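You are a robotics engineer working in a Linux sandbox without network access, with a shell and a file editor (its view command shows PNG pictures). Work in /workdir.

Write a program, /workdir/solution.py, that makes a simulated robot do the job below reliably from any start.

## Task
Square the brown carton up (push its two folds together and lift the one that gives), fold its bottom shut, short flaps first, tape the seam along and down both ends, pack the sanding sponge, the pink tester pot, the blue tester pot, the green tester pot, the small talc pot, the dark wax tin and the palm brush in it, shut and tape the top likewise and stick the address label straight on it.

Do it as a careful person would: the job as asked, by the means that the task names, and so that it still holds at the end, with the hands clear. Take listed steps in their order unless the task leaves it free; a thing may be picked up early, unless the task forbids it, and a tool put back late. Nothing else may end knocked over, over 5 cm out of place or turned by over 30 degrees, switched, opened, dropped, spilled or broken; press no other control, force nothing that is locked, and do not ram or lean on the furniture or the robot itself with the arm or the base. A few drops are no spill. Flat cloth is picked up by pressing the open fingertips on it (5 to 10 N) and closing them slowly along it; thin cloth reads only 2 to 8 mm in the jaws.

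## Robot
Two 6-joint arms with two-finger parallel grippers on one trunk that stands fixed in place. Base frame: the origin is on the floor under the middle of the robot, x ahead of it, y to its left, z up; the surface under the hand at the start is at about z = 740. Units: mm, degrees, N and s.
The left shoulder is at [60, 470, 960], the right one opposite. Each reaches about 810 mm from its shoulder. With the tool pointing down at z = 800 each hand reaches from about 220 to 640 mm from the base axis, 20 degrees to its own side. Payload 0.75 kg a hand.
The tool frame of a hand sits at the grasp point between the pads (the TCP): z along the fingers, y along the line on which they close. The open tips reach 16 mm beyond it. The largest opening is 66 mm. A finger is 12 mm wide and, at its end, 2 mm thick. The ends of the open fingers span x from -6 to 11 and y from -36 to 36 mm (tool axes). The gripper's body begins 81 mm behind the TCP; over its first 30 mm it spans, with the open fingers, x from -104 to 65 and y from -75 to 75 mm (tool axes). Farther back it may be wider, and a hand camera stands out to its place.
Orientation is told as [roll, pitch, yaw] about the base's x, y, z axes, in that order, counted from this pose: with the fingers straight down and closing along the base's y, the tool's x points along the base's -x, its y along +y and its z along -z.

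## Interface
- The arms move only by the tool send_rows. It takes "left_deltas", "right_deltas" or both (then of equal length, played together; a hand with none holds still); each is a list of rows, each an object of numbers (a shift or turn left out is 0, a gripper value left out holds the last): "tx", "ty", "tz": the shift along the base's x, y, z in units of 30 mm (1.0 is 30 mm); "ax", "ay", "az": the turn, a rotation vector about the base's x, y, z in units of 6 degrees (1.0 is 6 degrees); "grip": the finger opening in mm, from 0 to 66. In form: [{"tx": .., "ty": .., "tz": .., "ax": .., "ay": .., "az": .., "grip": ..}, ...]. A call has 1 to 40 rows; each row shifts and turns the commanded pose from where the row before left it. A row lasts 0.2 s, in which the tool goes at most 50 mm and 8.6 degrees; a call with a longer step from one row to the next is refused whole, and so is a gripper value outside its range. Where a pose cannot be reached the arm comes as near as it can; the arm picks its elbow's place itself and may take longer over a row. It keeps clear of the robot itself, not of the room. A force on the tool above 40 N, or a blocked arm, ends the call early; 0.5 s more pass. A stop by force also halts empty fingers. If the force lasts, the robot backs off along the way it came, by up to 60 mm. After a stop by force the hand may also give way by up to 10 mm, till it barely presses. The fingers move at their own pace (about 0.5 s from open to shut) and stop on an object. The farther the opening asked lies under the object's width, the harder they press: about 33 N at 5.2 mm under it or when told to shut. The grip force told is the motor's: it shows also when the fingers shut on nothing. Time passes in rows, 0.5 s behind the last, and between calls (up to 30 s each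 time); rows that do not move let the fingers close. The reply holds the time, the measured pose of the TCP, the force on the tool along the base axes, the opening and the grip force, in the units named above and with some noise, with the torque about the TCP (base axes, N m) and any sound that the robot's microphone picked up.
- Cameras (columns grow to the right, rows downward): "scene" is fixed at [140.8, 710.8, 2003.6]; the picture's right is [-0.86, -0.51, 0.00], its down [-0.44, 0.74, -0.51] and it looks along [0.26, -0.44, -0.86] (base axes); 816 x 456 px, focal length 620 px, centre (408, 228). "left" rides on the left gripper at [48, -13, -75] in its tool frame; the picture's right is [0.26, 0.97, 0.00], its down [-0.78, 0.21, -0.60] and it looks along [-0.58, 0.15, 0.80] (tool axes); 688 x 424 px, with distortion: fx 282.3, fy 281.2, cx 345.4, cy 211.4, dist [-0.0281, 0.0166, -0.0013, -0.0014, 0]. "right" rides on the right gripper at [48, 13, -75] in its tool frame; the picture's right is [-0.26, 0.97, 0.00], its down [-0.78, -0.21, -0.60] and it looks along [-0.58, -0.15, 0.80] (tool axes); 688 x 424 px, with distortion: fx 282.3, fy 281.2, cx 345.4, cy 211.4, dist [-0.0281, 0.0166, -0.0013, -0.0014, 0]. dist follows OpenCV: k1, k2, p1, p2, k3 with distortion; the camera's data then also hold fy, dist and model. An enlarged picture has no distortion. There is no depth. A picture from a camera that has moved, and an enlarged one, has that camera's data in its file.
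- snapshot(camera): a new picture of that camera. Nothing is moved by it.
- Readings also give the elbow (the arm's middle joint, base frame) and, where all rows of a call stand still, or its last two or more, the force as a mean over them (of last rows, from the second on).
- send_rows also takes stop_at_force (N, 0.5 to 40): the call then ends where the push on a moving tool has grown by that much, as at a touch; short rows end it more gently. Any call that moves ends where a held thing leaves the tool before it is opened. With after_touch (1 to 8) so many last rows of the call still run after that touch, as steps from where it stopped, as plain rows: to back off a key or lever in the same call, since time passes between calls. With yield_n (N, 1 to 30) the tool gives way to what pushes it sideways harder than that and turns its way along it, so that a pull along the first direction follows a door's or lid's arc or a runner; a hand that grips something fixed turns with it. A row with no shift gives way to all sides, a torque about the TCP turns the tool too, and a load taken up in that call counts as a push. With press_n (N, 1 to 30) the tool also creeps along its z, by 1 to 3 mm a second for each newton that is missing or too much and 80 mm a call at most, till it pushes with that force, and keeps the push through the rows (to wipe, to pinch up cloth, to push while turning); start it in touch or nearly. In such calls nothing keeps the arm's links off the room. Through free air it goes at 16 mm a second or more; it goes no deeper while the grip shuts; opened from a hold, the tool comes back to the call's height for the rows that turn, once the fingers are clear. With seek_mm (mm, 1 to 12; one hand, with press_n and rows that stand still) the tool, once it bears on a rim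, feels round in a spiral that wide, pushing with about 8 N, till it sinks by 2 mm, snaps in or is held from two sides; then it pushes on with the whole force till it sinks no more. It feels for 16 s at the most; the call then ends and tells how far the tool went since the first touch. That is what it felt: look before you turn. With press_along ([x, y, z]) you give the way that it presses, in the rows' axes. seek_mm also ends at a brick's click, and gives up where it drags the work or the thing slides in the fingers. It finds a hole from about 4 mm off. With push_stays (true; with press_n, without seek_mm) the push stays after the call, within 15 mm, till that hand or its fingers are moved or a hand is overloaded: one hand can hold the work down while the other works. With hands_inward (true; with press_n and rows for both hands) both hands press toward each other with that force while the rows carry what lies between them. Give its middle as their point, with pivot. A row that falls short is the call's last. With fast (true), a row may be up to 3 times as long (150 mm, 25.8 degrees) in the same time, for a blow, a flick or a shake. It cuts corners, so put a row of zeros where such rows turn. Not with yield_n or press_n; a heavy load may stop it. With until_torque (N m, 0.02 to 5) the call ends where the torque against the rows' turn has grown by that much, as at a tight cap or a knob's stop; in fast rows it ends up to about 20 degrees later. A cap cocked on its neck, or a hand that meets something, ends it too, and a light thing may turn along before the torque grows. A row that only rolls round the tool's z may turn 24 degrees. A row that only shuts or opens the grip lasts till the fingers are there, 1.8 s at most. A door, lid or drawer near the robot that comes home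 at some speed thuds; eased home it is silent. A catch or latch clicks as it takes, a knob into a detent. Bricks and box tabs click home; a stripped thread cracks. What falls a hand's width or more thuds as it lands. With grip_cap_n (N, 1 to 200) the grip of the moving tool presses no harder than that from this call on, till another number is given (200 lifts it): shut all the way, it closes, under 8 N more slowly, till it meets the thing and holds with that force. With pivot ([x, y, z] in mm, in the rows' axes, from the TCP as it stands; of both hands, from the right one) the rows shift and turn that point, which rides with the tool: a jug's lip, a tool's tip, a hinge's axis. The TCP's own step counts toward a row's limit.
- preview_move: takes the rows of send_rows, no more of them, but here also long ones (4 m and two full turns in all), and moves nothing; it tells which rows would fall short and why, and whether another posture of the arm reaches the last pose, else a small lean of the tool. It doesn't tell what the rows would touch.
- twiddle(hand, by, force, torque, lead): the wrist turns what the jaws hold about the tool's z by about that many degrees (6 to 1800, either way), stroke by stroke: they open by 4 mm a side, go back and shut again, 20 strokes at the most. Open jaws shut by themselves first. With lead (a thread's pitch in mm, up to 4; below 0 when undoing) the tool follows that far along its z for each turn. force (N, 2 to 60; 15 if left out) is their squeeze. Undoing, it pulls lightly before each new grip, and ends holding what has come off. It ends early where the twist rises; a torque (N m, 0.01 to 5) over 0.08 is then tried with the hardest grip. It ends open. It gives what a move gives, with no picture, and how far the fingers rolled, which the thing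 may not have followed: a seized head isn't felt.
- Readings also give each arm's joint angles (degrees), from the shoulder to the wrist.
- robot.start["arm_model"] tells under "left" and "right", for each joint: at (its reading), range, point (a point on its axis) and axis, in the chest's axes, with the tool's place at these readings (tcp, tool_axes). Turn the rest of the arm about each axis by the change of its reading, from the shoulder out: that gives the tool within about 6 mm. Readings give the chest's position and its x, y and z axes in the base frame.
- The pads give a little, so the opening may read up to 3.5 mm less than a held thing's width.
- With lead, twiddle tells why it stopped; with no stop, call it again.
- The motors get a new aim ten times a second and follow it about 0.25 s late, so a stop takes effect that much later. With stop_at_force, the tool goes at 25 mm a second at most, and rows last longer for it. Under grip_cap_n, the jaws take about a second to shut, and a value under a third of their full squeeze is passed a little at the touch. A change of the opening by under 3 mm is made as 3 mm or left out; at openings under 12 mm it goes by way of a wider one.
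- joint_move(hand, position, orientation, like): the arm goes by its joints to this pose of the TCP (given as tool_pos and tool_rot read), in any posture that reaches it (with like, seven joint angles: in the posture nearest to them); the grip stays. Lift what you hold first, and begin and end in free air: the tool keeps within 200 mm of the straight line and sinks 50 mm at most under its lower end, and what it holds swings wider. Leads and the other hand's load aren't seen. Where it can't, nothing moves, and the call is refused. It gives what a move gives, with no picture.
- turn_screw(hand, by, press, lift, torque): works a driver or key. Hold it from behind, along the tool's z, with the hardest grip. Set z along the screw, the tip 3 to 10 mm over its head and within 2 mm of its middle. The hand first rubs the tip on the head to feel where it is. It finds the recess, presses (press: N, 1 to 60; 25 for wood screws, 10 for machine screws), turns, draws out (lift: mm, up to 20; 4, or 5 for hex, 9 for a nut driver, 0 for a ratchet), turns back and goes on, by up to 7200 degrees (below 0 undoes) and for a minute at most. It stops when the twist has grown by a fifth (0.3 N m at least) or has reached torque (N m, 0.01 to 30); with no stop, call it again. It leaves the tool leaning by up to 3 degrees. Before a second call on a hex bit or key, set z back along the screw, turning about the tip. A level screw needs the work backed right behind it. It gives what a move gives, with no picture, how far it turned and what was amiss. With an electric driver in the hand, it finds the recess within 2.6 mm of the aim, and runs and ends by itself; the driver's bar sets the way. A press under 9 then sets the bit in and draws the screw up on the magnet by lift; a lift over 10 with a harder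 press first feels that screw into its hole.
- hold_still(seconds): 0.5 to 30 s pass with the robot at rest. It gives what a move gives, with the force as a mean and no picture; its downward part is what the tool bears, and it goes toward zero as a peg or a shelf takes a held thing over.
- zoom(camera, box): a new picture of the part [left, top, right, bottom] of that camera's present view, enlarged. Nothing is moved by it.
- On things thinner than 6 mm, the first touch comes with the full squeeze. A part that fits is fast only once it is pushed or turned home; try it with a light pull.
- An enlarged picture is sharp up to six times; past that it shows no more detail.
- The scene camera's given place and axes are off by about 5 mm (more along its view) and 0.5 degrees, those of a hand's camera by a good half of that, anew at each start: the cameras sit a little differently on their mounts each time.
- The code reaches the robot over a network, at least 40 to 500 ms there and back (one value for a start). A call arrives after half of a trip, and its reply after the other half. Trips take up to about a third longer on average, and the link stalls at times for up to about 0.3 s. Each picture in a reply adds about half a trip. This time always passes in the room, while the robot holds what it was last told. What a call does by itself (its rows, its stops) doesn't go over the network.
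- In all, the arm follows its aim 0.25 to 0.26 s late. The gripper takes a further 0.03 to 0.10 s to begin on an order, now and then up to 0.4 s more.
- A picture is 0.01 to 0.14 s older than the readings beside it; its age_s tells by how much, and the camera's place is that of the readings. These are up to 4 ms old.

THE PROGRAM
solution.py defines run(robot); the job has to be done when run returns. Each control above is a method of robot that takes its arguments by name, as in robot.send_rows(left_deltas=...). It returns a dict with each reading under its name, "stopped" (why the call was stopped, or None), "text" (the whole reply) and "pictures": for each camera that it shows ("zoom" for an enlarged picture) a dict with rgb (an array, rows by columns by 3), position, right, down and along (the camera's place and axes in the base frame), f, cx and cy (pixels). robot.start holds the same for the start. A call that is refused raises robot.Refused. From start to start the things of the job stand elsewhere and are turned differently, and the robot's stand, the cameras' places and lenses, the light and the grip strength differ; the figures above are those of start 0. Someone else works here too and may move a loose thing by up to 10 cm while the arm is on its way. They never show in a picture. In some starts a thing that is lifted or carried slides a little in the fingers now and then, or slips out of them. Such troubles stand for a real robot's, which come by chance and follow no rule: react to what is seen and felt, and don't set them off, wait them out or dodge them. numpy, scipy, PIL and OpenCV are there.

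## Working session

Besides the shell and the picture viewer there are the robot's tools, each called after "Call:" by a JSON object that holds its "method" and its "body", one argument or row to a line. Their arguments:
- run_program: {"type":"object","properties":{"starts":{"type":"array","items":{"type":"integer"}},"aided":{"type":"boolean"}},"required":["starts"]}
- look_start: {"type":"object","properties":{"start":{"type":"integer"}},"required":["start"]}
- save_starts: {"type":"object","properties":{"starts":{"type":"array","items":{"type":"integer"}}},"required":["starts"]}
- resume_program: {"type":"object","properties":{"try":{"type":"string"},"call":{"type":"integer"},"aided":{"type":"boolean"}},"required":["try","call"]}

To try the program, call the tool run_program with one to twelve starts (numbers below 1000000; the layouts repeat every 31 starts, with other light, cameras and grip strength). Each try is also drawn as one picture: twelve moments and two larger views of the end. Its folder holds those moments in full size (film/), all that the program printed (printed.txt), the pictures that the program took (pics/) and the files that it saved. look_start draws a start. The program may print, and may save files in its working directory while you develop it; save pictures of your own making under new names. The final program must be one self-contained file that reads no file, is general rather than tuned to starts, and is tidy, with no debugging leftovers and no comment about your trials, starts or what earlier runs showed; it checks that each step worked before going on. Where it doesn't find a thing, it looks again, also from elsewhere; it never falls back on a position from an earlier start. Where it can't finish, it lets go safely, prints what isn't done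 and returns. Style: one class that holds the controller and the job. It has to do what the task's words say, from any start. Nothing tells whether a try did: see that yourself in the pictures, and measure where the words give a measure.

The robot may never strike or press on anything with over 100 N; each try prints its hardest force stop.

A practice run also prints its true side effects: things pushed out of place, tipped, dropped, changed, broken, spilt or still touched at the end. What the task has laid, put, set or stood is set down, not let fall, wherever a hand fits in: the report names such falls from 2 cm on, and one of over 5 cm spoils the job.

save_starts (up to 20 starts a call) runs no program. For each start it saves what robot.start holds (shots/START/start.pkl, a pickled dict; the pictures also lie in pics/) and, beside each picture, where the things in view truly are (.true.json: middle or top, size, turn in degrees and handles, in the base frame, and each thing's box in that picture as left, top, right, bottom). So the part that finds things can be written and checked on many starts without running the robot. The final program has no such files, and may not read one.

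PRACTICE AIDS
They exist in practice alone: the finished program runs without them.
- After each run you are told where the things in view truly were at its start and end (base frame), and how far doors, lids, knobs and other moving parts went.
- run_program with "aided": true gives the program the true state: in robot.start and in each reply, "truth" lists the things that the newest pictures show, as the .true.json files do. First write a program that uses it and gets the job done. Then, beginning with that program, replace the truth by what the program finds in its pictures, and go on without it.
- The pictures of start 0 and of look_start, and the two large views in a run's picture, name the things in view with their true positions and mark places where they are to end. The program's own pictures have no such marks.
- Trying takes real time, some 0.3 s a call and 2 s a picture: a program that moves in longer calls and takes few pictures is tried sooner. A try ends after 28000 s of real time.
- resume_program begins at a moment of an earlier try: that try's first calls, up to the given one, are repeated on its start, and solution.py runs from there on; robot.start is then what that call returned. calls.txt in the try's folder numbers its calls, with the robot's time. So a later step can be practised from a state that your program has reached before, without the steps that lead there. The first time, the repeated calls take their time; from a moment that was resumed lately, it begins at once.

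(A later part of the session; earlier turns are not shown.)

```bash
cd /workdir && cat dev/aid.py dev/mk.sh; tail -n 120 runs/039_start9/solution.py; echo ------; tail -n 90 runs/038_start9/solution.py
```

```text
import pickle,time
np.set_printoptions(precision=1,suppress=True,linewidth=200)
cs=cos_sin
def watchdog(sec=900):
    import threading,os,sys
    def die(): print('WATCHDOG'); sys.stdout.flush(); os._exit(3)
    t=threading.Timer(sec,die); t.daemon=True; t.start()
def truebox(T):
    """box frame from truth parts: centre, R=[U,V(top),N], theta, flap angles"""
    th=90.
    for k,g in (('left',0),('right',0),('back',1)):
        t=T.get(f'brown carton {k} wall')
        if t: th=180-t['now'] if g else t['now']
    c,s=cs(th); e=np.array([c,0,s]); V=EY; m=e*85
    W={'front':(np.zeros(3),EZ),'back':(e*170,-EZ),'left':(-120*EX+m,np.array([s,0,-c])),'right':(120*EX+m,-np.array([s,0,-c]))}
    A=[];B=[];fl={}
    for k,(p,n) in W.items():
        t=T.get('brown carton' if k=='front' else f'brown carton {k} wall')
        if t: A.append(p-n*1.8-m); B.append(t['centre'])
        for e2,sg in (('bottom',-1),('top',1)):
            t=T.get(f'brown carton {k} {e2} flap')
            if t:
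                h=p+V*sg*(55.5 if k in('front','back') else 52); a,b=cs(t['now']); d=V*sg*a+n*b; o=V*sg*b-n*a
                A+=[h+d*42.5+o*1.8-m,h-m]; B+=[t['centre'],t['pivot']]; fl[k[0]+e2[0]]=t['now']
    if len(A)<3: return None
    A=np.array(A);B=np.array(B,float)
    R=Rotation.align_vectors(B-B.mean(0),A-A.mean(0))[0].as_matrix(); p=B.mean(0)-R@A.mean(0)
    return p,R,th,fl,np.abs(A@R.T+p-B).max()
class Dev(CartonPacker):
    def __init__(s,robot,sec=900):
        watchdog(sec); s.truth={}; s.fresh={}; s.note(robot.start); s.scn=robot.start.get('pictures',{}).get('scene')
        if 'left_tool_pos' not in robot.start: robot.start=robot.send_rows(left_deltas=[{}])
        super().__init__(robot); s.c=np.array([400,20,850.])
    def note(s,r): s.fresh={t['name']:t for t in r.get('truth',[])}; s.truth.update(s.fresh)
    def follow(s,steps,*a,**k):
        for h in steps[0]:
            m=min(steps,key=lambda e:margin(e[h][0]))[h][0]
            if margin(m)<0: print('  !! limit',h,m)
        r=super().follow(steps,*a,**k)
        if not r and 'stop_at_force' not in k: print('  !! stopped',s.reading['time_s'],s.reading['stopped'][:110])
        return r
    def shot(s,c):
        r=s.robot.snapshot(camera=c); s.note(r)
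        if c=='scene': s.scn=r['pictures']['scene']
        return r['pictures'][c]
    def zoom_at(s,P,half):
        if s.scn is None: s.shot('scene')
        cam=s.scn; H,W=456,816; d=np.asarray(P,float)-cam['position']; z=d@cam['along']
        u=cam['cx']+cam['f']*(d@cam['right'])/z; v=cam['cy']+cam['f']*(d@cam['down'])/z
        hh=min(half*cam['f']/z,H/2); hw=hh*W/H; u=np.clip(u,hw,W-hw); v=np.clip(v,hh,H-hh)
        r=s.robot.zoom(camera='scene',box=[int(max(0,u-hw)),int(max(0,v-hh)),int(min(W,u+hw)),int(min(H,v+hh))]); s.note(r); return r['pictures']['zoom']
    def see(x,tag='',P=None,half=260,cam=None):
        x.shot(cam) if cam else x.zoom_at(x.c if P is None else P,half)
        b=truebox(x.fresh); g=x.fresh.get('red tape gun'); g='gun %s y%s t%s'%(g['centre'],g['yaw'],g['tilt']) if g else ''
        if b is None: print(' >>',tag,'no box',g); return
        p,R,th,fl,e=b; x.c,x.R,x.th=p,R,th
        k=np.argmax(np.abs(R[2])); u=R[:,0]; x.u=unit(u*[1,1,0])
        print(' >>',tag,p.round(),'yaw %.0f'%bearing(u),'UVN'[k]+'+-'[int(R[2,k]<0)],'tilt %.0f'%np.degrees(np.arccos(min(1,abs(R[2,k])))),'th %.0f'%th,' '.join(f'{k}{v:.0f}' for k,v in fl.items()),g)
    def rep(s,tag,*hs):
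        print(tag,'t',s.reading['time_s'],*[f"{h[0]} {s.pose(h)[0]} err {s.pose(h)[0]-s.planned(h)[0]} F {s.reading[h+'_contact_force']} gap {s.gap(h)}" for h in hs or HANDS])
#!/bin/bash
cd /workdir; cat src/[a-y]_*.py dev/aid.py "$@" > solution.py; python3 -c "import ast;ast.parse(open('solution.py').read())"

        self.swing(hold(-10, -10, radius=115), dict.fromkeys(HANDS, 56))
        self.move(hold(-3, -3), step=12)
        self.settle(*HANDS, tries=1)
        self.grip(left=0, right=0); self.see('held')
        self.move(hold(15, -10), hold(35, -10), hold(15, -10), hold(-10, 15), hold(-10, 37), hold(-10, 18), step=10); self.see('creased')
        self.move(*(hold(-12, 18, rim + (spot - rim) * share + 6 * EZ, yaw + (new_yaw - yaw) * share) for share in np.linspace(0, 1, 7)), step=15)
        self.move(hold(-12, 40, spot, new_yaw), hold(-3, 20, spot, new_yaw), step=10)
        self.settle(*HANDS, tries=1)
        self.grip(left=40, right=40)
        self.move(hold(-3, 20, spot, new_yaw, 110), step=15)

    def shut(self, rim, yaw):
        """Folds the short flaps, then the long ones, and leaves the left hand on both across the seam."""
        u, v = level_axes(yaw)

        def shorts(fold, lift=0.0, radius=62.0):
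            left = on_flap(rim - HALF_LENGTH * u + 55 * v + (lift - 3.5) * EZ, u, fold, radius, 8)
            right = on_flap(rim + HALF_LENGTH * u - 20 * v + (lift - 3.5) * EZ, -u, fold, radius, 8)
            return {"left": by_finger(left, tilted(-u, v, 15, -13, -1), -v), "right": (right, tilted(u, v, 5, -15, -1))}

        def near(fold, along, lean, radius=60.0, off=8.0):
            return {"right": (on_flap(rim - HALF_WIDTH * v + along * u, v, fold, radius, off), tilted(u, v, lean, -22, -1))}

        def far(fold, lean, radius, opening, along=-58.0, off=3.0):
            point = on_flap(rim + HALF_WIDTH * v + along * u, -v, fold, radius, off)
            return {"left": by_finger(point, tilted(-u, v, 20, -lean, -1), v, opening)}

        self.swing(shorts(-20, 50), {"left": 66, "right": 0}, then=[shorts(100), far(35, 35, 55, 6)])
        self.move(shorts(-12), step=15)
        self.settle(*HANDS); self.see('ready')
        for fold in (10, 30, 50, 70, 90, 102):
            self.move(shorts(fold), step=8); self.see(fold)
        self.settle(*HANDS, tries=1); self.see('down'); self.rep('')
        tip = self.planned("left")[0]
        point = on_flap(rim - HALF_LENGTH * u + 55 * v - 3.5 * EZ, u, 100, 62, 8)
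        for lean, inward in ((22, 4), (30, 14), (36, 24)):
            self.move({"left": by_finger(point - inward * v, tilted(-u, v, 15, -lean, -1), -v)}, step=6); self.see(('lock', lean))
        self.move(far(35, 35, 55, 66), step=8); self.see('up')
        self.move(far(35, 35, 55, 6), step=12, grips={"left": 0}, rest=2); self.see('gripped'); self.rep('')
        self.shift(right=110 * EZ + 10 * u)
        self.move(near(-10, 40, 20, 115, 20), near(0, 15, 25, off=25))
        self.settle("right"); self.see('near')
        for fold, along in ((0, 15), (20, 15), (45, 25), (70, 40), (90, 50)):
            self.move(near(fold, along, 25, 60 - fold / 9, 8 - fold / 22), step=8); self.see(fold)
        self.move({"right": (*self.planned("right"), -10 * EZ)}, rest=2); self.see('pressed'); self.rep('')
        self.move(far(40, 30, 58, 66), step=12, grips={"left": 66}); self.see('opened')
        for fold, lean, radius in ((55, 15, 56), (72, 5, 54), (90, 0, 52)):
            self.move(far(fold, lean, radius, 66), step=8); self.see(fold)
        self.move({"left": (*self.planned("left"), -10 * EZ)}, rest=2)
        self.shift(right=80 * EZ + 30 * u - 40 * v); self.see('shut'); self.rep('')

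import pickle,time
np.set_printoptions(precision=1,suppress=True,linewidth=200)
cs=cos_sin
def watchdog(sec=900):
    import threading,os,sys
    def die(): print('WATCHDOG'); sys.stdout.flush(); os._exit(3)
    t=threading.Timer(sec,die); t.daemon=True; t.start()
def truebox(T):
    """box frame from truth parts: centre, R=[U,V(top),N], theta, flap angles"""
    th=90.
    for k,g in (('left',0),('right',0),('back',1)):
        t=T.get(f'brown carton {k} wall')
        if t: th=180-t['now'] if g else t['now']
    c,s=cs(th); e=np.array([c,0,s]); V=EY; m=e*85
    W={'front':(np.zeros(3),EZ),'back':(e*170,-EZ),'left':(-120*EX+m,np.array([s,0,-c])),'right':(120*EX+m,-np.array([s,0,-c]))}
    A=[];B=[];fl={}
    for k,(p,n) in W.items():
        t=T.get('brown carton' if k=='front' else f'brown carton {k} wall')
        if t: A.append(p-n*1.8-m); B.append(t['centre'])
        for e2,sg in (('bottom',-1),('top',1)):
            t=T.get(f'brown carton {k} {e2} flap')
            if t:
                h=p+V*sg*(55.5 if k in('front','back') else 52); a,b=cs(t['now']); d=V*sg*a+n*b; o=V*sg*b-n*a
                A+=[h+d*42.5+o*1.8-m,h-m]; B+=[t['centre'],t['pivot']]; fl[k[0]+e2[0]]=t['now']
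    if len(A)<3: return None
    A=np.array(A);B=np.array(B,float)
    R=Rotation.align_vectors(B-B.mean(0),A-A.mean(0))[0].as_matrix(); p=B.mean(0)-R@A.mean(0)
    return p,R,th,fl,np.abs(A@R.T+p-B).max()
class Dev(CartonPacker):
    def __init__(s,robot,sec=900):
        watchdog(sec); s.truth={}; s.fresh={}; s.note(robot.start); s.scn=robot.start.get('pictures',{}).get('scene')
        if 'left_tool_pos' not in robot.start: robot.start=robot.send_rows(left_deltas=[{}])
        super().__init__(robot); s.c=np.array([400,20,850.])
    def note(s,r): s.fresh={t['name']:t for t in r.get('truth',[])}; s.truth.update(s.fresh)
    def follow(s,steps,*a,**k):
        for h in steps[0]:
            m=min(steps,key=lambda e:margin(e[h][0]))[h][0]
            if margin(m)<0: print('  !! limit',h,m)
        r=super().follow(steps,*a,**k)
        if not r and 'stop_at_force' not in k: print('  !! stopped',s.reading['time_s'],s.reading['stopped'][:110])
        return r
    def shot(s,c):
        r=s.robot.snapshot(camera=c); s.note(r)
        if c=='scene': s.scn=r['pictures']['scene']
        return r['pictures'][c]
    def zoom_at(s,P,half):
        if s.scn is None: s.shot('scene')
        cam=s.scn; H,W=456,816; d=np.asarray(P,float)-cam['position']; z=d@cam['along']
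        u=cam['cx']+cam['f']*(d@cam['right'])/z; v=cam['cy']+cam['f']*(d@cam['down'])/z
        hh=min(half*cam['f']/z,H/2); hw=hh*W/H; u=np.clip(u,hw,W-hw); v=np.clip(v,hh,H-hh)
        r=s.robot.zoom(camera='scene',box=[int(max(0,u-hw)),int(max(0,v-hh)),int(min(W,u+hw)),int(min(H,v+hh))]); s.note(r); return r['pictures']['zoom']
    def see(x,tag='',P=None,half=260,cam=None):
        x.shot(cam) if cam else x.zoom_at(x.c if P is None else P,half)
        b=truebox(x.fresh); g=x.fresh.get('red tape gun'); g='gun %s y%s t%s'%(g['centre'],g['yaw'],g['tilt']) if g else ''
        if b is None: print(' >>',tag,'no box',g); return
        p,R,th,fl,e=b; x.c,x.R,x.th=p,R,th
        k=np.argmax(np.abs(R[2])); u=R[:,0]; x.u=unit(u*[1,1,0])
        print(' >>',tag,p.round(),'yaw %.0f'%bearing(u),'UVN'[k]+'+-'[int(R[2,k]<0)],'tilt %.0f'%np.degrees(np.arccos(min(1,abs(R[2,k])))),'th %.0f'%th,' '.join(f'{k}{v:.0f}' for k,v in fl.items()),g)
    def rep(s,tag,*hs):
        print(tag,'t',s.reading['time_s'],*[f"{h[0]} {s.pose(h)[0]} err {s.pose(h)[0]-s.planned(h)[0]} F {s.reading[h+'_contact_force']} gap {s.gap(h)}" for h in hs or HANDS])
def standing(x,H): return at_height(x.c,H), wrap(bearing(x.u)+60,180)-60
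def block(x,half): x.blocks['carton']=(x.c.copy(),about_z(bearing(x.u)),np.array(half,float))
def run(robot):
    x=Dev(robot,1500); t=x.truth['brown carton']
    x.square_up(np.array(t['centre']),t['yaw']); x.see('square'); block(x,(125,140,90))
    x.stand(at_height(x.c,828),bearing(x.u),np.array([365,10,0.])); x.see('stood'); block(x,(125,90,140))
    x.crease_and_carry(*standing(x,RIM_INVERTED),np.array([400,-10,RIM_INVERTED]),-35); x.see('carried'); block(x,(125,90,140))
    x.shut(*standing(x,RIM_INVERTED))
------
        t=T.get(f'brown carton {k} wall')
        if t: th=180-t['now'] if g else t['now']
    c,s=cs(th); e=np.array([c,0,s]); V=EY; m=e*85
    W={'front':(np.zeros(3),EZ),'back':(e*170,-EZ),'left':(-120*EX+m,np.array([s,0,-c])),'right':(120*EX+m,-np.array([s,0,-c]))}
    A=[];B=[];fl={}
    for k,(p,n) in W.items():
        t=T.get('brown carton' if k=='front' else f'brown carton {k} wall')
        if t: A.append(p-n*1.8-m); B.append(t['centre'])
        for e2,sg in (('bottom',-1),('top',1)):
            t=T.get(f'brown carton {k} {e2} flap')
            if t:
                h=p+V*sg*(55.5 if k in('front','back') else 52); a,b=cs(t['now']); d=V*sg*a+n*b; o=V*sg*b-n*a
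                A+=[h+d*42.5+o*1.8-m,h-m]; B+=[t['centre'],t['pivot']]; fl[k[0]+e2[0]]=t['now']
    if len(A)<3: return None
    A=np.array(A);B=np.array(B,float)
    R=Rotation.align_vectors(B-B.mean(0),A-A.mean(0))[0].as_matrix(); p=B.mean(0)-R@A.mean(0)
    return p,R,th,fl,np.abs(A@R.T+p-B).max()
class Dev(CartonPacker):
    def __init__(s,robot,sec=900):
        watchdog(sec); s.truth={}; s.fresh={}; s.note(robot.start); s.scn=robot.start.get('pictures',{}).get('scene')
        if 'left_tool_pos' not in robot.start: robot.start=robot.send_rows(left_deltas=[{}])
        super().__init__(robot); s.c=np.array([400,20,850.])
    def note(s,r): s.fresh={t['name']:t for t in r.get('truth',[])}; s.truth.update(s.fresh)
    def follow(s,steps,*a,**k):
        for h in steps[0]:
            m=min(steps,key=lambda e:margin(e[h][0]))[h][0]
            if margin(m)<0: print('  !! limit',h,m)
        r=super().follow(steps,*a,**k)
        if not r and 'stop_at_force' not in k: print('  !! stopped',s.reading['time_s'],s.reading['stopped'][:110])
        return r
    def shot(s,c):
        r=s.robot.snapshot(camera=c); s.note(r)
        if c=='scene': s.scn=r['pictures']['scene']
        return r['pictures'][c]
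    def zoom_at(s,P,half):
        if s.scn is None: s.shot('scene')
        cam=s.scn; H,W=456,816; d=np.asarray(P,float)-cam['position']; z=d@cam['along']
        u=cam['cx']+cam['f']*(d@cam['right'])/z; v=cam['cy']+cam['f']*(d@cam['down'])/z
        hh=min(half*cam['f']/z,H/2); hw=hh*W/H; u=np.clip(u,hw,W-hw); v=np.clip(v,hh,H-hh)
        r=s.robot.zoom(camera='scene',box=[int(max(0,u-hw)),int(max(0,v-hh)),int(min(W,u+hw)),int(min(H,v+hh))]); s.note(r); return r['pictures']['zoom']
    def see(x,tag='',P=None,half=260,cam=None):
        x.shot(cam) if cam else x.zoom_at(x.c if P is None else P,half)
        b=truebox(x.fresh); g=x.fresh.get('red tape gun'); g='gun %s y%s t%s'%(g['centre'],g['yaw'],g['tilt']) if g else ''
        if b is None: print(' >>',tag,'no box',g); return
        p,R,th,fl,e=b; x.c,x.R,x.th=p,R,th
        k=np.argmax(np.abs(R[2])); u=R[:,0]; x.u=unit(u*[1,1,0])
        print(' >>',tag,p.round(),'yaw %.0f'%bearing(u),'UVN'[k]+'+-'[int(R[2,k]<0)],'tilt %.0f'%np.degrees(np.arccos(min(1,abs(R[2,k])))),'th %.0f'%th,' '.join(f'{k}{v:.0f}' for k,v in fl.items()),g)
    def rep(s,tag,*hs):
        print(tag,'t',s.reading['time_s'],*[f"{h[0]} {s.pose(h)[0]} err {s.pose(h)[0]-s.planned(h)[0]} F {s.reading[h+'_contact_force']} gap {s.gap(h)}" for h in hs or HANDS])
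def gun_axes(s,lam):
    c,sn=cs(lam); X=-EZ*c-s*sn; Y=-s*c+EZ*sn; return np.column_stack([X,Y,np.cross(X,Y)])
def run(robot):
    x=Dev(robot,1200); Lb=np.array(x.truth['address label']['centre']); A=Lb[0]>505
    x.swing({'left':(np.array([250,700,1030.]),DOWN),'right':(at_height(Lb+(-90,125,0),930),DOWN@about_z(-150))}); x.shot('right')
    g=x.truth['red tape gun']; beta=40
    G0=about_z(g['yaw']); P0=np.array(g['centre'])-G0@[-141,50,0]
    cb,sb=cs(beta); x.Rt=axes(np.array([sb,0,-cb]),np.array([cb,0,sb])); x.tg=np.array([-172,33,-21.])
    def hp(P,G): return (P+G@x.tg,G@x.Rt)
    def look(tag,P=None,half=200,cam=None,fit=False):
        x.shot(cam) if cam else x.zoom_at(x.pose('right')[0]-EZ*110 if P is None else P,half); t=x.fresh.get('red tape gun',{})
        tip,R=x.pose('right'); G=R@x.Rt.T; P=tip-G@x.tg
        loc=lambda p:G.T@(np.array(p)-P)
        print(tag,'t',x.reading['time_s'],'roller',P,'err',tip-x.planned('right')[0],'F',x.reading['right_contact_force'],'T',x.reading['right_wrist_torque'],x.reading['right_gripper_force'],
              *(['c',loc(t['centre']),'h',loc(t['handles'][0]),t['yaw'],t['tilt']] if t else []),[(k,v) for k,v in x.fresh.items() if 'tape' in k and 'gun' not in k])
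        if fit and t:
            G2=G@about_y(t['tilt']-np.degrees(np.arccos(G[2,2]))); P2=np.array(t['centre'])-G2@[-141,50,0]
            x.Rt=G2.T@R; x.tg=G2.T@(tip-P2); print('  fit',x.tg,x.Rt[:,2])
    grasp=hp(P0,G0)
    top=shifted(backed(grasp,70),EZ*60)
    x.swing({'right':top},{'right':45}); x.move({'right':backed(grasp,60)}); x.settle('right'); x.shot('right')
    x.move({'right':shifted(backed(grasp,0),EZ*8-G0[:,0]*8)},step=10); x.settle('right'); x.touch('right',-EZ,25); x.shift(right=EZ*3); x.touch('right',G0[:,0],14); x.shift(right=-G0[:,0]*3); x.grip(right=0); look('gripped',cam='right')
    x.load['right']=(4.0,x.Rt.T@(np.array([-120,50,0])-x.tg))
    x.shift(right=EZ*140); x.settle('right'); look('high',cam='right'); x.reading=robot.hold_still(seconds=5);look('high',cam='right')
    s=heading(155); c=np.array(x.truth['brown carton']['centre']); yaw=x.truth['brown carton']['yaw']; u=heading(yaw)
    S=at_height(c+u*170,765)
    for k in range(2):
        a=hp(S-s*100+EZ*90,gun_axes(s,10)); qs=postures('right',a)
        x.move({'right':a}) if k else x.glide({'right':max(qs,key=margin)}); x.settle('right'); look('upright',fit=True)
    x.shot('right')
    L=(at_height(c-u*20-EX*60,790),axes(leaning(u,30),-u))
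    x.swing({'left':shifted(L,EZ*60)},{'left':66}); x.move({'left':L}); x.touch('left',-EZ,60); x.move({'left':(*x.planned('left'),-EZ*15)})
    G=gun_axes(s,10); x.move({'right':hp(S-s*100+EZ*15,G)}); x.settle('right'); look('before',cam='left'); z=765; F=8 if A else 16
    def at(a,dz=0,lam=10,F=0): return {'right':(*hp(at_height(S+s*a,z+dz),gun_axes(s,lam)),-EZ*F)}
    x.move(at(-100,-4,F=F),rest=3,step=5); look('press',cam='left')
    for a in (-70,-30,30):
        x.move(at(a,-4,F=F),step=8); look(a,cam='left')
    look('')
    for dz,a,lam in ((15,30,10),(30,35,10),(30,35,-15),(30,35,-35),(30,45,-45),(50,60,-45),(90,80,-20)):
        x.move(at(a,dz,lam),step=6); look((dz,a,lam),cam='left')
    look(''); print(x.fresh.keys())
```

View /workdir/start0/pics/000_scene.png

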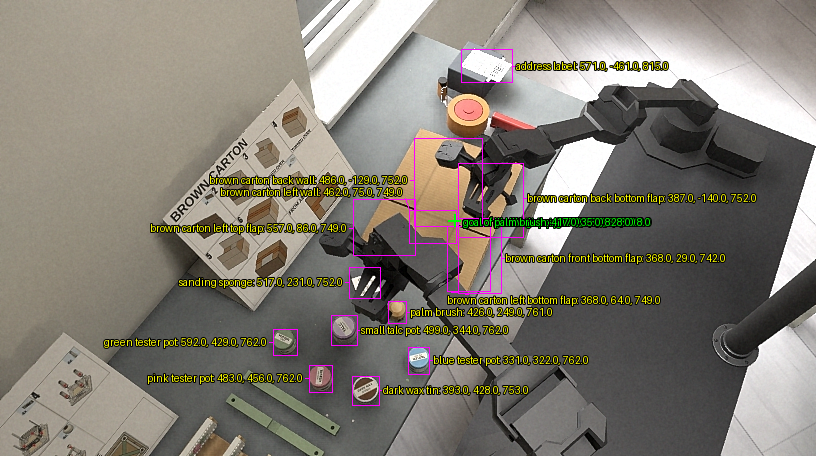

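```bash
cd /workdir && ls runs/039_start9 runs/038_start9/pics && cat runs/039_start9/printed.txt | cut -c1-260 && nproc && free -g && cat dev/fake.py tmp/t.py
```

```text
runs/038_start9/pics:
000_left.json
000_left.png
000_right.json
000_right.png
000_scene.json
000_scene.png
003_right.json
003_right.png
011_right.json
011_right.png
021_right.json
021_right.png
026_right.json
026_right.png
029_right.json
029_right.png
034_zoom.json
034_zoom.png
037_zoom.json
037_zoom.png
038_right.json
038_right.png
050_left.json
050_left.png
053_left.json
053_left.png
055_left.json
055_left.png
057_left.json
057_left.png
060_left.json
060_left.png
061_zoom.json
061_zoom.png
063_left.json
063_left.png
065_left.json
065_left.png
068_left.json
068_left.png
070_left.json
070_left.png
073_left.json
073_left.png
075_left.json
075_left.png
078_left.json
078_left.png
079_zoom.json
079_zoom.png

runs/039_start9:
calls.txt
film
film.png
pics
printed.txt
solution.py
12 t 16.8 l [392.1 265.  745.3] err [1.6 1.7 2.3] F [-4.3, 15.3, 2.8] gap 0.0 r [ 417.1 -153.4  746.6] err [ 4.8 -1.3  6.7] F [-3.1, -17.5, -1.4] gap 0.0
16 t 18.6 l [392.2 265.  745.4] err [1.7 1.7 2.4] F [-6.4, 18.2, 1.9] gap 0.0 r [ 418.2 -153.   746.9] err [ 5.9 -0.8  7. ] F [1.7, -16.7, -1.2] gap 0.0
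20 t 20.5 l [392.9 264.8 745.3] err [2.3 1.5 2.3] F [-0.9, 20.4, 3.1] gap 0.0 r [ 418.6 -152.9  747.2] err [ 6.3 -0.7  7.3] F [4.4, -17.9, -2.4] gap 0.0
24 t 22.1 l [392.9 265.  745.2] err [2.3 1.7 2.2] F [-7.9, 26.8, 3.4] gap 0.0 r [ 418.8 -152.6  747.7] err [ 6.5 -0.4  7.8] F [0.8, -25.1, -3.3] gap 0.0
  !! stopped 23.4 stopped in row 3 (right hand): the arm was blocked (hand on something outside); the commanded pose is now the 
27 t 23.4 l [392.8 266.  744.8] err [0. 0. 0.] F [-1.6, 0.9, -0.8] gap 0.0 r [ 418.8 -153.3  747.7] err [0. 0. 0.] F [-2.0, -2.9, -0.5] gap 0.0
  !! stopped 25.9 stopped in row 10 (right hand): the arm was blocked (hand on something outside); the commanded pose is now the
30 t 25.9 l [393.1 265.2 745.2] err [0. 0. 0.] F [-0.3, 0.9, -1.6] gap 0.0 r [ 419.3 -153.2  747.4] err [0. 0. 0.] F [-2.5, -3.2, -0.4] gap 0.0
  !! stopped 28.4 stopped in row 10 (right hand): the arm was blocked (hand on something outside); the commanded pose is now the
33 t 28.4 l [392.1 265.2 745.1] err [0. 0. 0.] F [-1.0, 0.5, -1.3] gap 0.0 r [ 419.9 -153.4  747.7] err [0. 0. 0.] F [-2.9, -3.2, -0.1] gap 0.0
 >> over [430.  34. 910.] yaw -78 N+ tilt 43 th 135 bb0 lb0 lt-0 rb-0 
 >> square [427.  12. 825.] yaw -80 N+ tilt 0 th 73 lb0 lt-0 rb-0 
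 >> held [432.   4. 831.] yaw -81 N+ tilt 2 th 85 fb2 bb0 lb2 rb3 
 >> stood [348.   7. 881.] yaw -88 V- tilt 0 th 85 fb1 bb-0 lb-5 rb-9 
 >> held [344.  10. 881.] yaw -88 V- tilt 0 th 88 fb1 bb-0 lb-1 rb-5 
 >> creased [344.  11. 883.] yaw -88 V- tilt 1 th 89 fb1 bb-0 lb-6 rb15 
 >> carried [403. -17. 881.] yaw -37 V- tilt 0 th 90 fb-1 bb-0 lb-2 rb13 
 >> ready [403. -17. 881.] yaw -37 V- tilt 0 th 90 fb-1 bb-0 lb-2 rb13 
 >> 10 [411. -23. 881.] yaw -37 V- tilt 0 th 82 fb-1 bb-0 lb2 rb13 
 >> 30 [410. -18. 881.] yaw -37 V- tilt 0 th 69 fb-2 bb-3 lb11 rb15 
 >> 50 [426. -12. 882.] yaw -31 V- tilt 0 th 54 fb-7 bb-8 lb15 rb17 
 >> 70 [428. -14. 881.] yaw -31 V- tilt 0 th 50 fb-12 bb-10 lb21 rb17 
 >> 90 [435. -21. 881.] yaw -31 V- tilt 0 th 41 fb-17 bb-10 lb21 rb14 
 >> 102 [426. -22. 881.] yaw -26 V- tilt 0 th 31 fb-31 bb-9 lb13 rb11 
 >> down [422. -20. 881.] yaw -24 V- tilt 1 th 27 fb-36 bb-9 lb14 rb11 
 t 139.3 l [409.7  88.7 934.5] err [ 1.2  1.1 -0.8] F [-0.9, 2.8, 3.6] gap 66.0 r [449.6 -74.7 938.8] err [12.4 -7.4 10.9] F [1.7, -9.8, 20.3] gap 0.0
 >> ('lock', 22) [422. -26. 881.] yaw -24 V- tilt 1 th 23 fb-36 bb-9 lb15 rb11 
 >> ('lock', 30) [422. -33. 881.] yaw -24 V- tilt 2 th 17 fb-38 bb-10 lb20 rb10 
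 >> ('lock', 36) [421. -39. 880.] yaw -24 V- tilt 4 th 11 fb-36 bb-12 lb22 rb12 
 >> up [411. -41. 880.] yaw -18 V- tilt 5 th 6 fb-36 bb-12 lb18 rb12 
 >> gripped [411. -40. 881.] yaw -18 V- tilt 4 th 7 fb-37 bb-11 lb10 rb11 
 t 147.4 l [388.1  59.4 977.6] err [-0.1 -1.3 -3.9] F [6.1, -13.8, 1.1] gap 0.0 r [443.4 -66.5 936.7] err [6.3 0.8 8.7] F [2.5, -6.3, 18.9] gap 0.0
 >> near [357. -75. 905.] yaw -29 V- tilt 5 th 27 fb-28 bb-8 lb7 rb10 
 >> 0 [362. -78. 909.] yaw -24 V- tilt 7 th 24 fb-27 bb-8 lb8 rb9 
 >> 20 [366. -69. 904.] yaw -19 V- tilt 6 th 20 fb-28 bb-8 lb8 rb9 
 >> 45 [374. -60. 891.] yaw -16 V- tilt 4 th 18 fb-28 bb-8 lb10 rb9 
 >> 70 [386. -53. 882.] yaw -15 V- tilt 2 th 14 fb-27 bb-8 lb6 rb9 
 >> 90 [395. -46. 882.] yaw -15 V- tilt 0 th 14 fb-30 bb-7 lb6 rb8 
 >> pressed [395. -45. 881.] yaw -15 V- tilt 1 th 13 fb-31 bb-6 lb5 rb6 
 t 162.8 l [387.9  60.3 981.7] err [-0.3 -0.4  0.1] F [2.3, -4.8, -1.4] gap 0.0 r [412.8 -63.5 957.6] err [-9.3 11.2 17.2] F [-4.8, -2.1, 20.7] gap 0.0
 >> opened [396. -46. 881.] yaw -15 V- tilt 3 th 10 fb-31 bb-6 lb16 rb7 
 >> 55 [396. -47. 881.] yaw -15 V- tilt 4 th 9 fb-31 bb-7 lb9 rb7 
 >> 72 [396. -47. 881.] yaw -15 V- tilt 4 th 9 fb-31 bb-7 lb8 rb7 
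 >> 90 [396. -47. 880.] yaw -15 V- tilt 4 th 9 fb-31 bb-6 lb7 rb7 
 >> shut [427. -84. 932.] yaw -16 V- tilt 18 th 35 fb-29 bb-4 lb6 rb7 
 t 172.2 l [354.1  19.2 931.1] err [-2.2  1.4 -8.4] F [0.6, -1.6, 3.2] gap 65.7 r [ 417.5 -122.3 1021.6] err [-4.8  2.5  1.2] F [2.3, 0.3, -5.4] gap 0.0
2
               total        used        free      shared  buff/cache   available
Mem:               3           0           3           0           0           3
Swap:              0           0           0
"""dry run: kinematic fake robot, prints joint-limit warnings"""
import sys; sys.path.insert(0,'dev')
src=open('solution.py').read(); G={}; exec(src,G); globals().update(G)
class Fake:
    def __init__(s,truth):
        s.q={'left':np.array([20,-5,91,0,94,20.]),'right':np.array([59,55,22,0,104,59.])}; s.cmd={h:forward(h,s.q[h]) for h in HANDS}; s.g=dict.fromkeys(HANDS,66); s.t=0; s.n=0; s.truth=truth; s.start=s.r()
    def r(s,st=None):
        d=dict(time_s=round(s.t,1),stopped=st,truth=s.truth)
        for h in HANDS:
            q=s.q[h]; p,R=forward(h,q); d[h+'_tool_pos']=p-R[:,2]*16; d[h+'_tool_rot']=Rotation.from_matrix(R@DOWN).as_euler('xyz',degrees=True); d[h+'_joint angles']=np.insert(q,2,0); d[h+'_finger_gap']=s.g[h]; d[h+'_contact_force']=[0,0,0]; d[h+'_wrist_torque']=[0,0,0]; d[h+'_gripper_force']=30
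        return d
    def send_rows(s,**k):
        s.n+=1; assert s.n<5000
        for h in HANDS:
            for r in k.get(h+'_deltas',[]):
                p,R=s.cmd[h]; R2=turn([6*r.get(a,0) for a in('ax','ay','az')])@R; p=p-R[:,2]*16+np.array([30*r.get(a,0) for a in('tx','ty','tz')])+R2[:,2]*16; s.cmd[h]=(p,R2); s.q[h]=inverse(h,s.cmd[h],s.q[h]+SAG)-SAG; s.g[h]=max(3,r.get('grip',s.g[h]))
        s.t+=.5+.2*len(k.get('left_deltas') or k.get('right_deltas')); return s.r()
    def hold_still(s,seconds): return s.r()
exec(open('dev/fake.py').read())
class D(Dev):
    def see(x,tag='',*a,**k): print(tag,'clear %.0f'%x.clearance(x.goal),x.goal['left'].round(),x.goal['right'].round())
    def rep(*a): pass
x=D(Fake([]),60); x.blocks.pop('table')
x.square_up(np.array([427,141,742.]),-87); x.stand(np.array([425,20,828.]),-87,np.array([365,10,0.]))
x.crease_and_carry(np.array([365,10,936.5]),-90,np.array([400,-10,936.5]),-35)
x.shut(np.array([400,-10,936.5]),-35); print(x.reading['time_s'])
```

```bash
cd /workdir && cat dev/ops.py | cut -c1-240; sed -n 55,76p runs/039_start9/calls.txt | cut -c1-150; ls runs | tr '\n' ' '
```

```text
def hand(s,u,line,e,sg):
    a,b=cs(e); return framey(-s*u*a+np.cross(line,u)*b,sg*line)
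def squeeze(x,T,F):
    """T: hand->(tip point,R)"""
    d=unit(T['right'][0]-T['left'][0])
    return {h:loaded(h,*tip(*T[h]),-SIDE[h]*d*F,x.q(h)) for h in HANDS}
def dist(x): return np.linalg.norm(tp(x,'left')-tp(x,'right'))
def row(d=(0,0,0),a=(0,0,0)): return {k:float(v) for k,v in zip(('tx','ty','tz','ax','ay','az'),(*(np.asarray(d)/30),*(np.asarray(a)/6)))}
def resync(x):
    for h in HANDS: x.cmd[h]=x.pose(h)
def rep(x,tag):
    print(tag,'t',x.last['time_s'],'L',tp(x,'left'),'R',tp(x,'right'),'d %.0f'%dist(x),x.last['left_contact_force'],x.last['right_contact_force'],x.last.get('stopped'))
def G(D,g): return {h:(*D[h][:2],g) for h in D}
def shifted(D,d): return {h:(D[h][0]+np.asarray(d,float),*D[h][1:]) for h in D}
def swing(x,T,**kw):
    """joint-space move"""
    Q={}
    for h,t in T.items():
        q0=ik(h,*x.cmd[h],near=x.q(h)); q0=x.q(h) if q0 is None else q0
        c=[q for q in (ik(h,*t[:2]),ik(h,*t[:2],True)) if margin(q)>0]
        if not c: print('  !! swing no IK',h,t[0],iks(h,*t[:2])); return x.path([T],**kw)
        Q[h]=(q0,min(c,key=lambda q:np.abs(q-q0).sum()))
    n=int(max(np.abs(b-a).max() for a,b in Q.values())/6)+1
    return x.path([{h:(*fk(h,a+(b-a)*i/n),*T[h][2:]) for h,(a,b) in Q.items()} for i in range(1,n+1)],step=45,astep=8.4,**kw)
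def flaphold(c,yaw,phi,t=35,splay=0,back=0,N=5,deep=36):
    """hand poses on the two short flaps facing the robot; box turned by phi about u"""
    u=np.array([*cs(yaw),0]); v=np.cross(EZ,u); M=rotv(-u*phi); D={}
    for h in HANDS:
        s=SIDE[h]; S=rotv(EZ*s*splay); a,b=cs(t); z=v*a-EZ*b
        R=S@frame(z,-EZ); p=s*122*u-52*v+EZ*N+S@(-(85-deep)*v-z*back)
        D[h]=tip(c+M@p,M@R)
    return D
def stand2(x,goal,yaw,t=32,splay=20):
    c=x.c.copy(); c[2]=828; y0=np.degrees(np.arctan2(x.u[1],x.u[0]))
    x.path([G(shifted(flaphold(c,y0,0,t+25,back=90),EZ*70),56),flaphold(c,y0,0,t,back=70)],astep=8)
    x.fix(flaphold(c,y0,0,t,back=65))
    x.path([flaphold(c,y0,0,t)],step=12); x.fix(flaphold(c,y0,0,t),n=1)
    x.grip(0,0); see(x,'held')
    W=[]
    for phi in (0,15,30,45,60,75,90):
        f=phi/90; cc=c*(1-f)+np.array([*goal,0])*f; a,b=cs(phi); cc[2]=740+140*b+88*a+25
        W.append(flaphold(cc,y0*(1-f)+yaw*f,phi,t,splay*f))
    x.path(W,step=15,astep=5); x.fix(W[-1])
    x.by(left=[0,0,-45],right=[0,0,-45],step=4,stop_at_force=8); rep(x,'down')
    cc[2]=880
    x.grip(30,30); x.path([G(flaphold(cc,yaw,90,t-10,5),40),flaphold(cc,yaw,90,t-25,5,deep=-25)],step=15); see(x,'free')
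def shorts(x,H,end=140):
    c,u=x.c.copy(),x.u; c[2]=H-3.5
    def T(a,tilt,out=0,r=62):
        ca,sa=cs(a); D={}
        for h in HANDS:
            s=SIDE[h]; p=c+s*u*(120-r*sa+6*ca+out)+EZ*(r*ca+6*sa); ct,st=cs(tilt)
            D[h]=tip(p,frame(-EZ*ct-s*u*st,s*u),66)
        return D
    swing(x,shifted(T(0,45,50),EZ*50)); x.path([T(0,55,35)]); x.fix({h:t[:2] for h,t in T(0,55,25).items()})
    for a,t in ((15,53),(30,50),(45,47),(60,44),(75,40),(90,36),(105,31),(end,26)):
        x.path([T(a,t)],step=8,pad=1); see(x,a)
        if x.th<65: return
    rep(x,'over')
    x.path([T(a,t) for a,t in ((120,26),(100,31),(70,35))],step=10)
    x.by(left=-u*90+EZ*70,right=u*90+EZ*70); see(x,'rest')
def onflap(c,u,h,a,t=-15,r=50,H=933,V=0):
    """hand holding the upright short flap on its side, folded inward by a"""
    v=np.cross(EZ,u); s=SIDE[h]; M=rotv(-v*s*a); ct,st=cs(t)
    return tip(np.array([c[0],c[1],H])+s*120*u+V*v+M@(EZ*r+s*2*u),M@frame(-EZ*ct-v*st,-v))
def leanR(u,s,tilt,cam=-1):
    ct,st=cs(tilt); return frame(-EZ*ct-s*u*st,cam*s*u)
def longs(x,H):
    c,u=x.c.copy(),x.u; c[2]=H; v=np.cross(EZ,u)
    def far(a,tilt,U,out=0,r=64):
        ca,sa=cs(a); return tip(c+v*(85-r*sa+12*ca+out)+EZ*(r*ca+4*sa)+u*U,leanR(u,1,tilt),0)
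    def near(a,U,r=60,off=33):
        ca,sa=cs(a); return tip(c-v*(85-r*sa+4*ca-off)+EZ*(r*ca+4*sa)+u*U,leanR(u,-1,30))
    x.by(left=[0,20,70],right=[0,-20,70])
    T={'left':(*near(0,-40,125,2),60),'right':far(0,42,40,35,120)}
    swing(x,T); x.fix({h:t[:2] for h,t in T.items()})
    T={'left':near(0,-20,48,2),'right':far(0,42,10,35)}
    x.path([T],step=15); x.fix({h:t[:2] for h,t in T.items()},n=1); x.grip(left=0); see(x,'held')
    for a,t,U in ((0,42,10),(20,42,10),(45,42,20),(70,38,35),(90,35,50)):
        x.path([{'right':far(a,t,U,r=64-a/9)}],step=8,pad=1); see(x,a)
    x.by(right=[0,0,-14],step=4); see(x,'press'); rep(x,'')
    x.grip(left=66)
    for a,U in ((0,-25),(20,-30),(45,-40),(70,-50),(90,-55)):
        x.path([{'left':near(a,U,r=62-a/9)}],step=8,pad=1); see(x,a)
    x.by(left=[0,0,-14],step=4); x.by(right=u*60+EZ*80); see(x,'held'); rep(x,'')
55 111.2 s send_rows
56 112.6 s send_rows
57 114.3 s send_rows
58 114.4 s zoom
59 123.2 s send_rows
60 125.2 s send_rows
61 126.1 s send_rows
62 127.5 s send_rows
63 128.4 s send_rows
64 129.2 s send_rows
65 129.4 s zoom
66 130.7 s send_rows
67 130.8 s zoom
68 132.1 s send_rows
69 132.3 s zoom
70 133.6 s send_rows
71 133.7 s zoom
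72 135.1 s send_rows
73 135.4 s zoom
74 136.8 s send_rows
75 136.9 s zoom
76 138.0 s send_rows
002_start9 003_start3 004_start3 005_start1 006_start18 007_start11 008_start14 009_start9 010_start9 011_start9 012_start9 013_start9 014_start9 015_start9 016_start9 017_start17 018_start17 019_start9 020_start9 021_start9 022_start9 023_start9 024_start9 025_start9 026_start9 027_start9 028_start9 029_start9 030_start9 031_start9 032_start9 033_start3 033_start9 034_start3 034_start9 035_start9 036_start5 036_start9 037_start5 037_start9 038_start5 038_start9 039_start14 039_start9 040_start12 040_start14 040_start16 040_start5 
```

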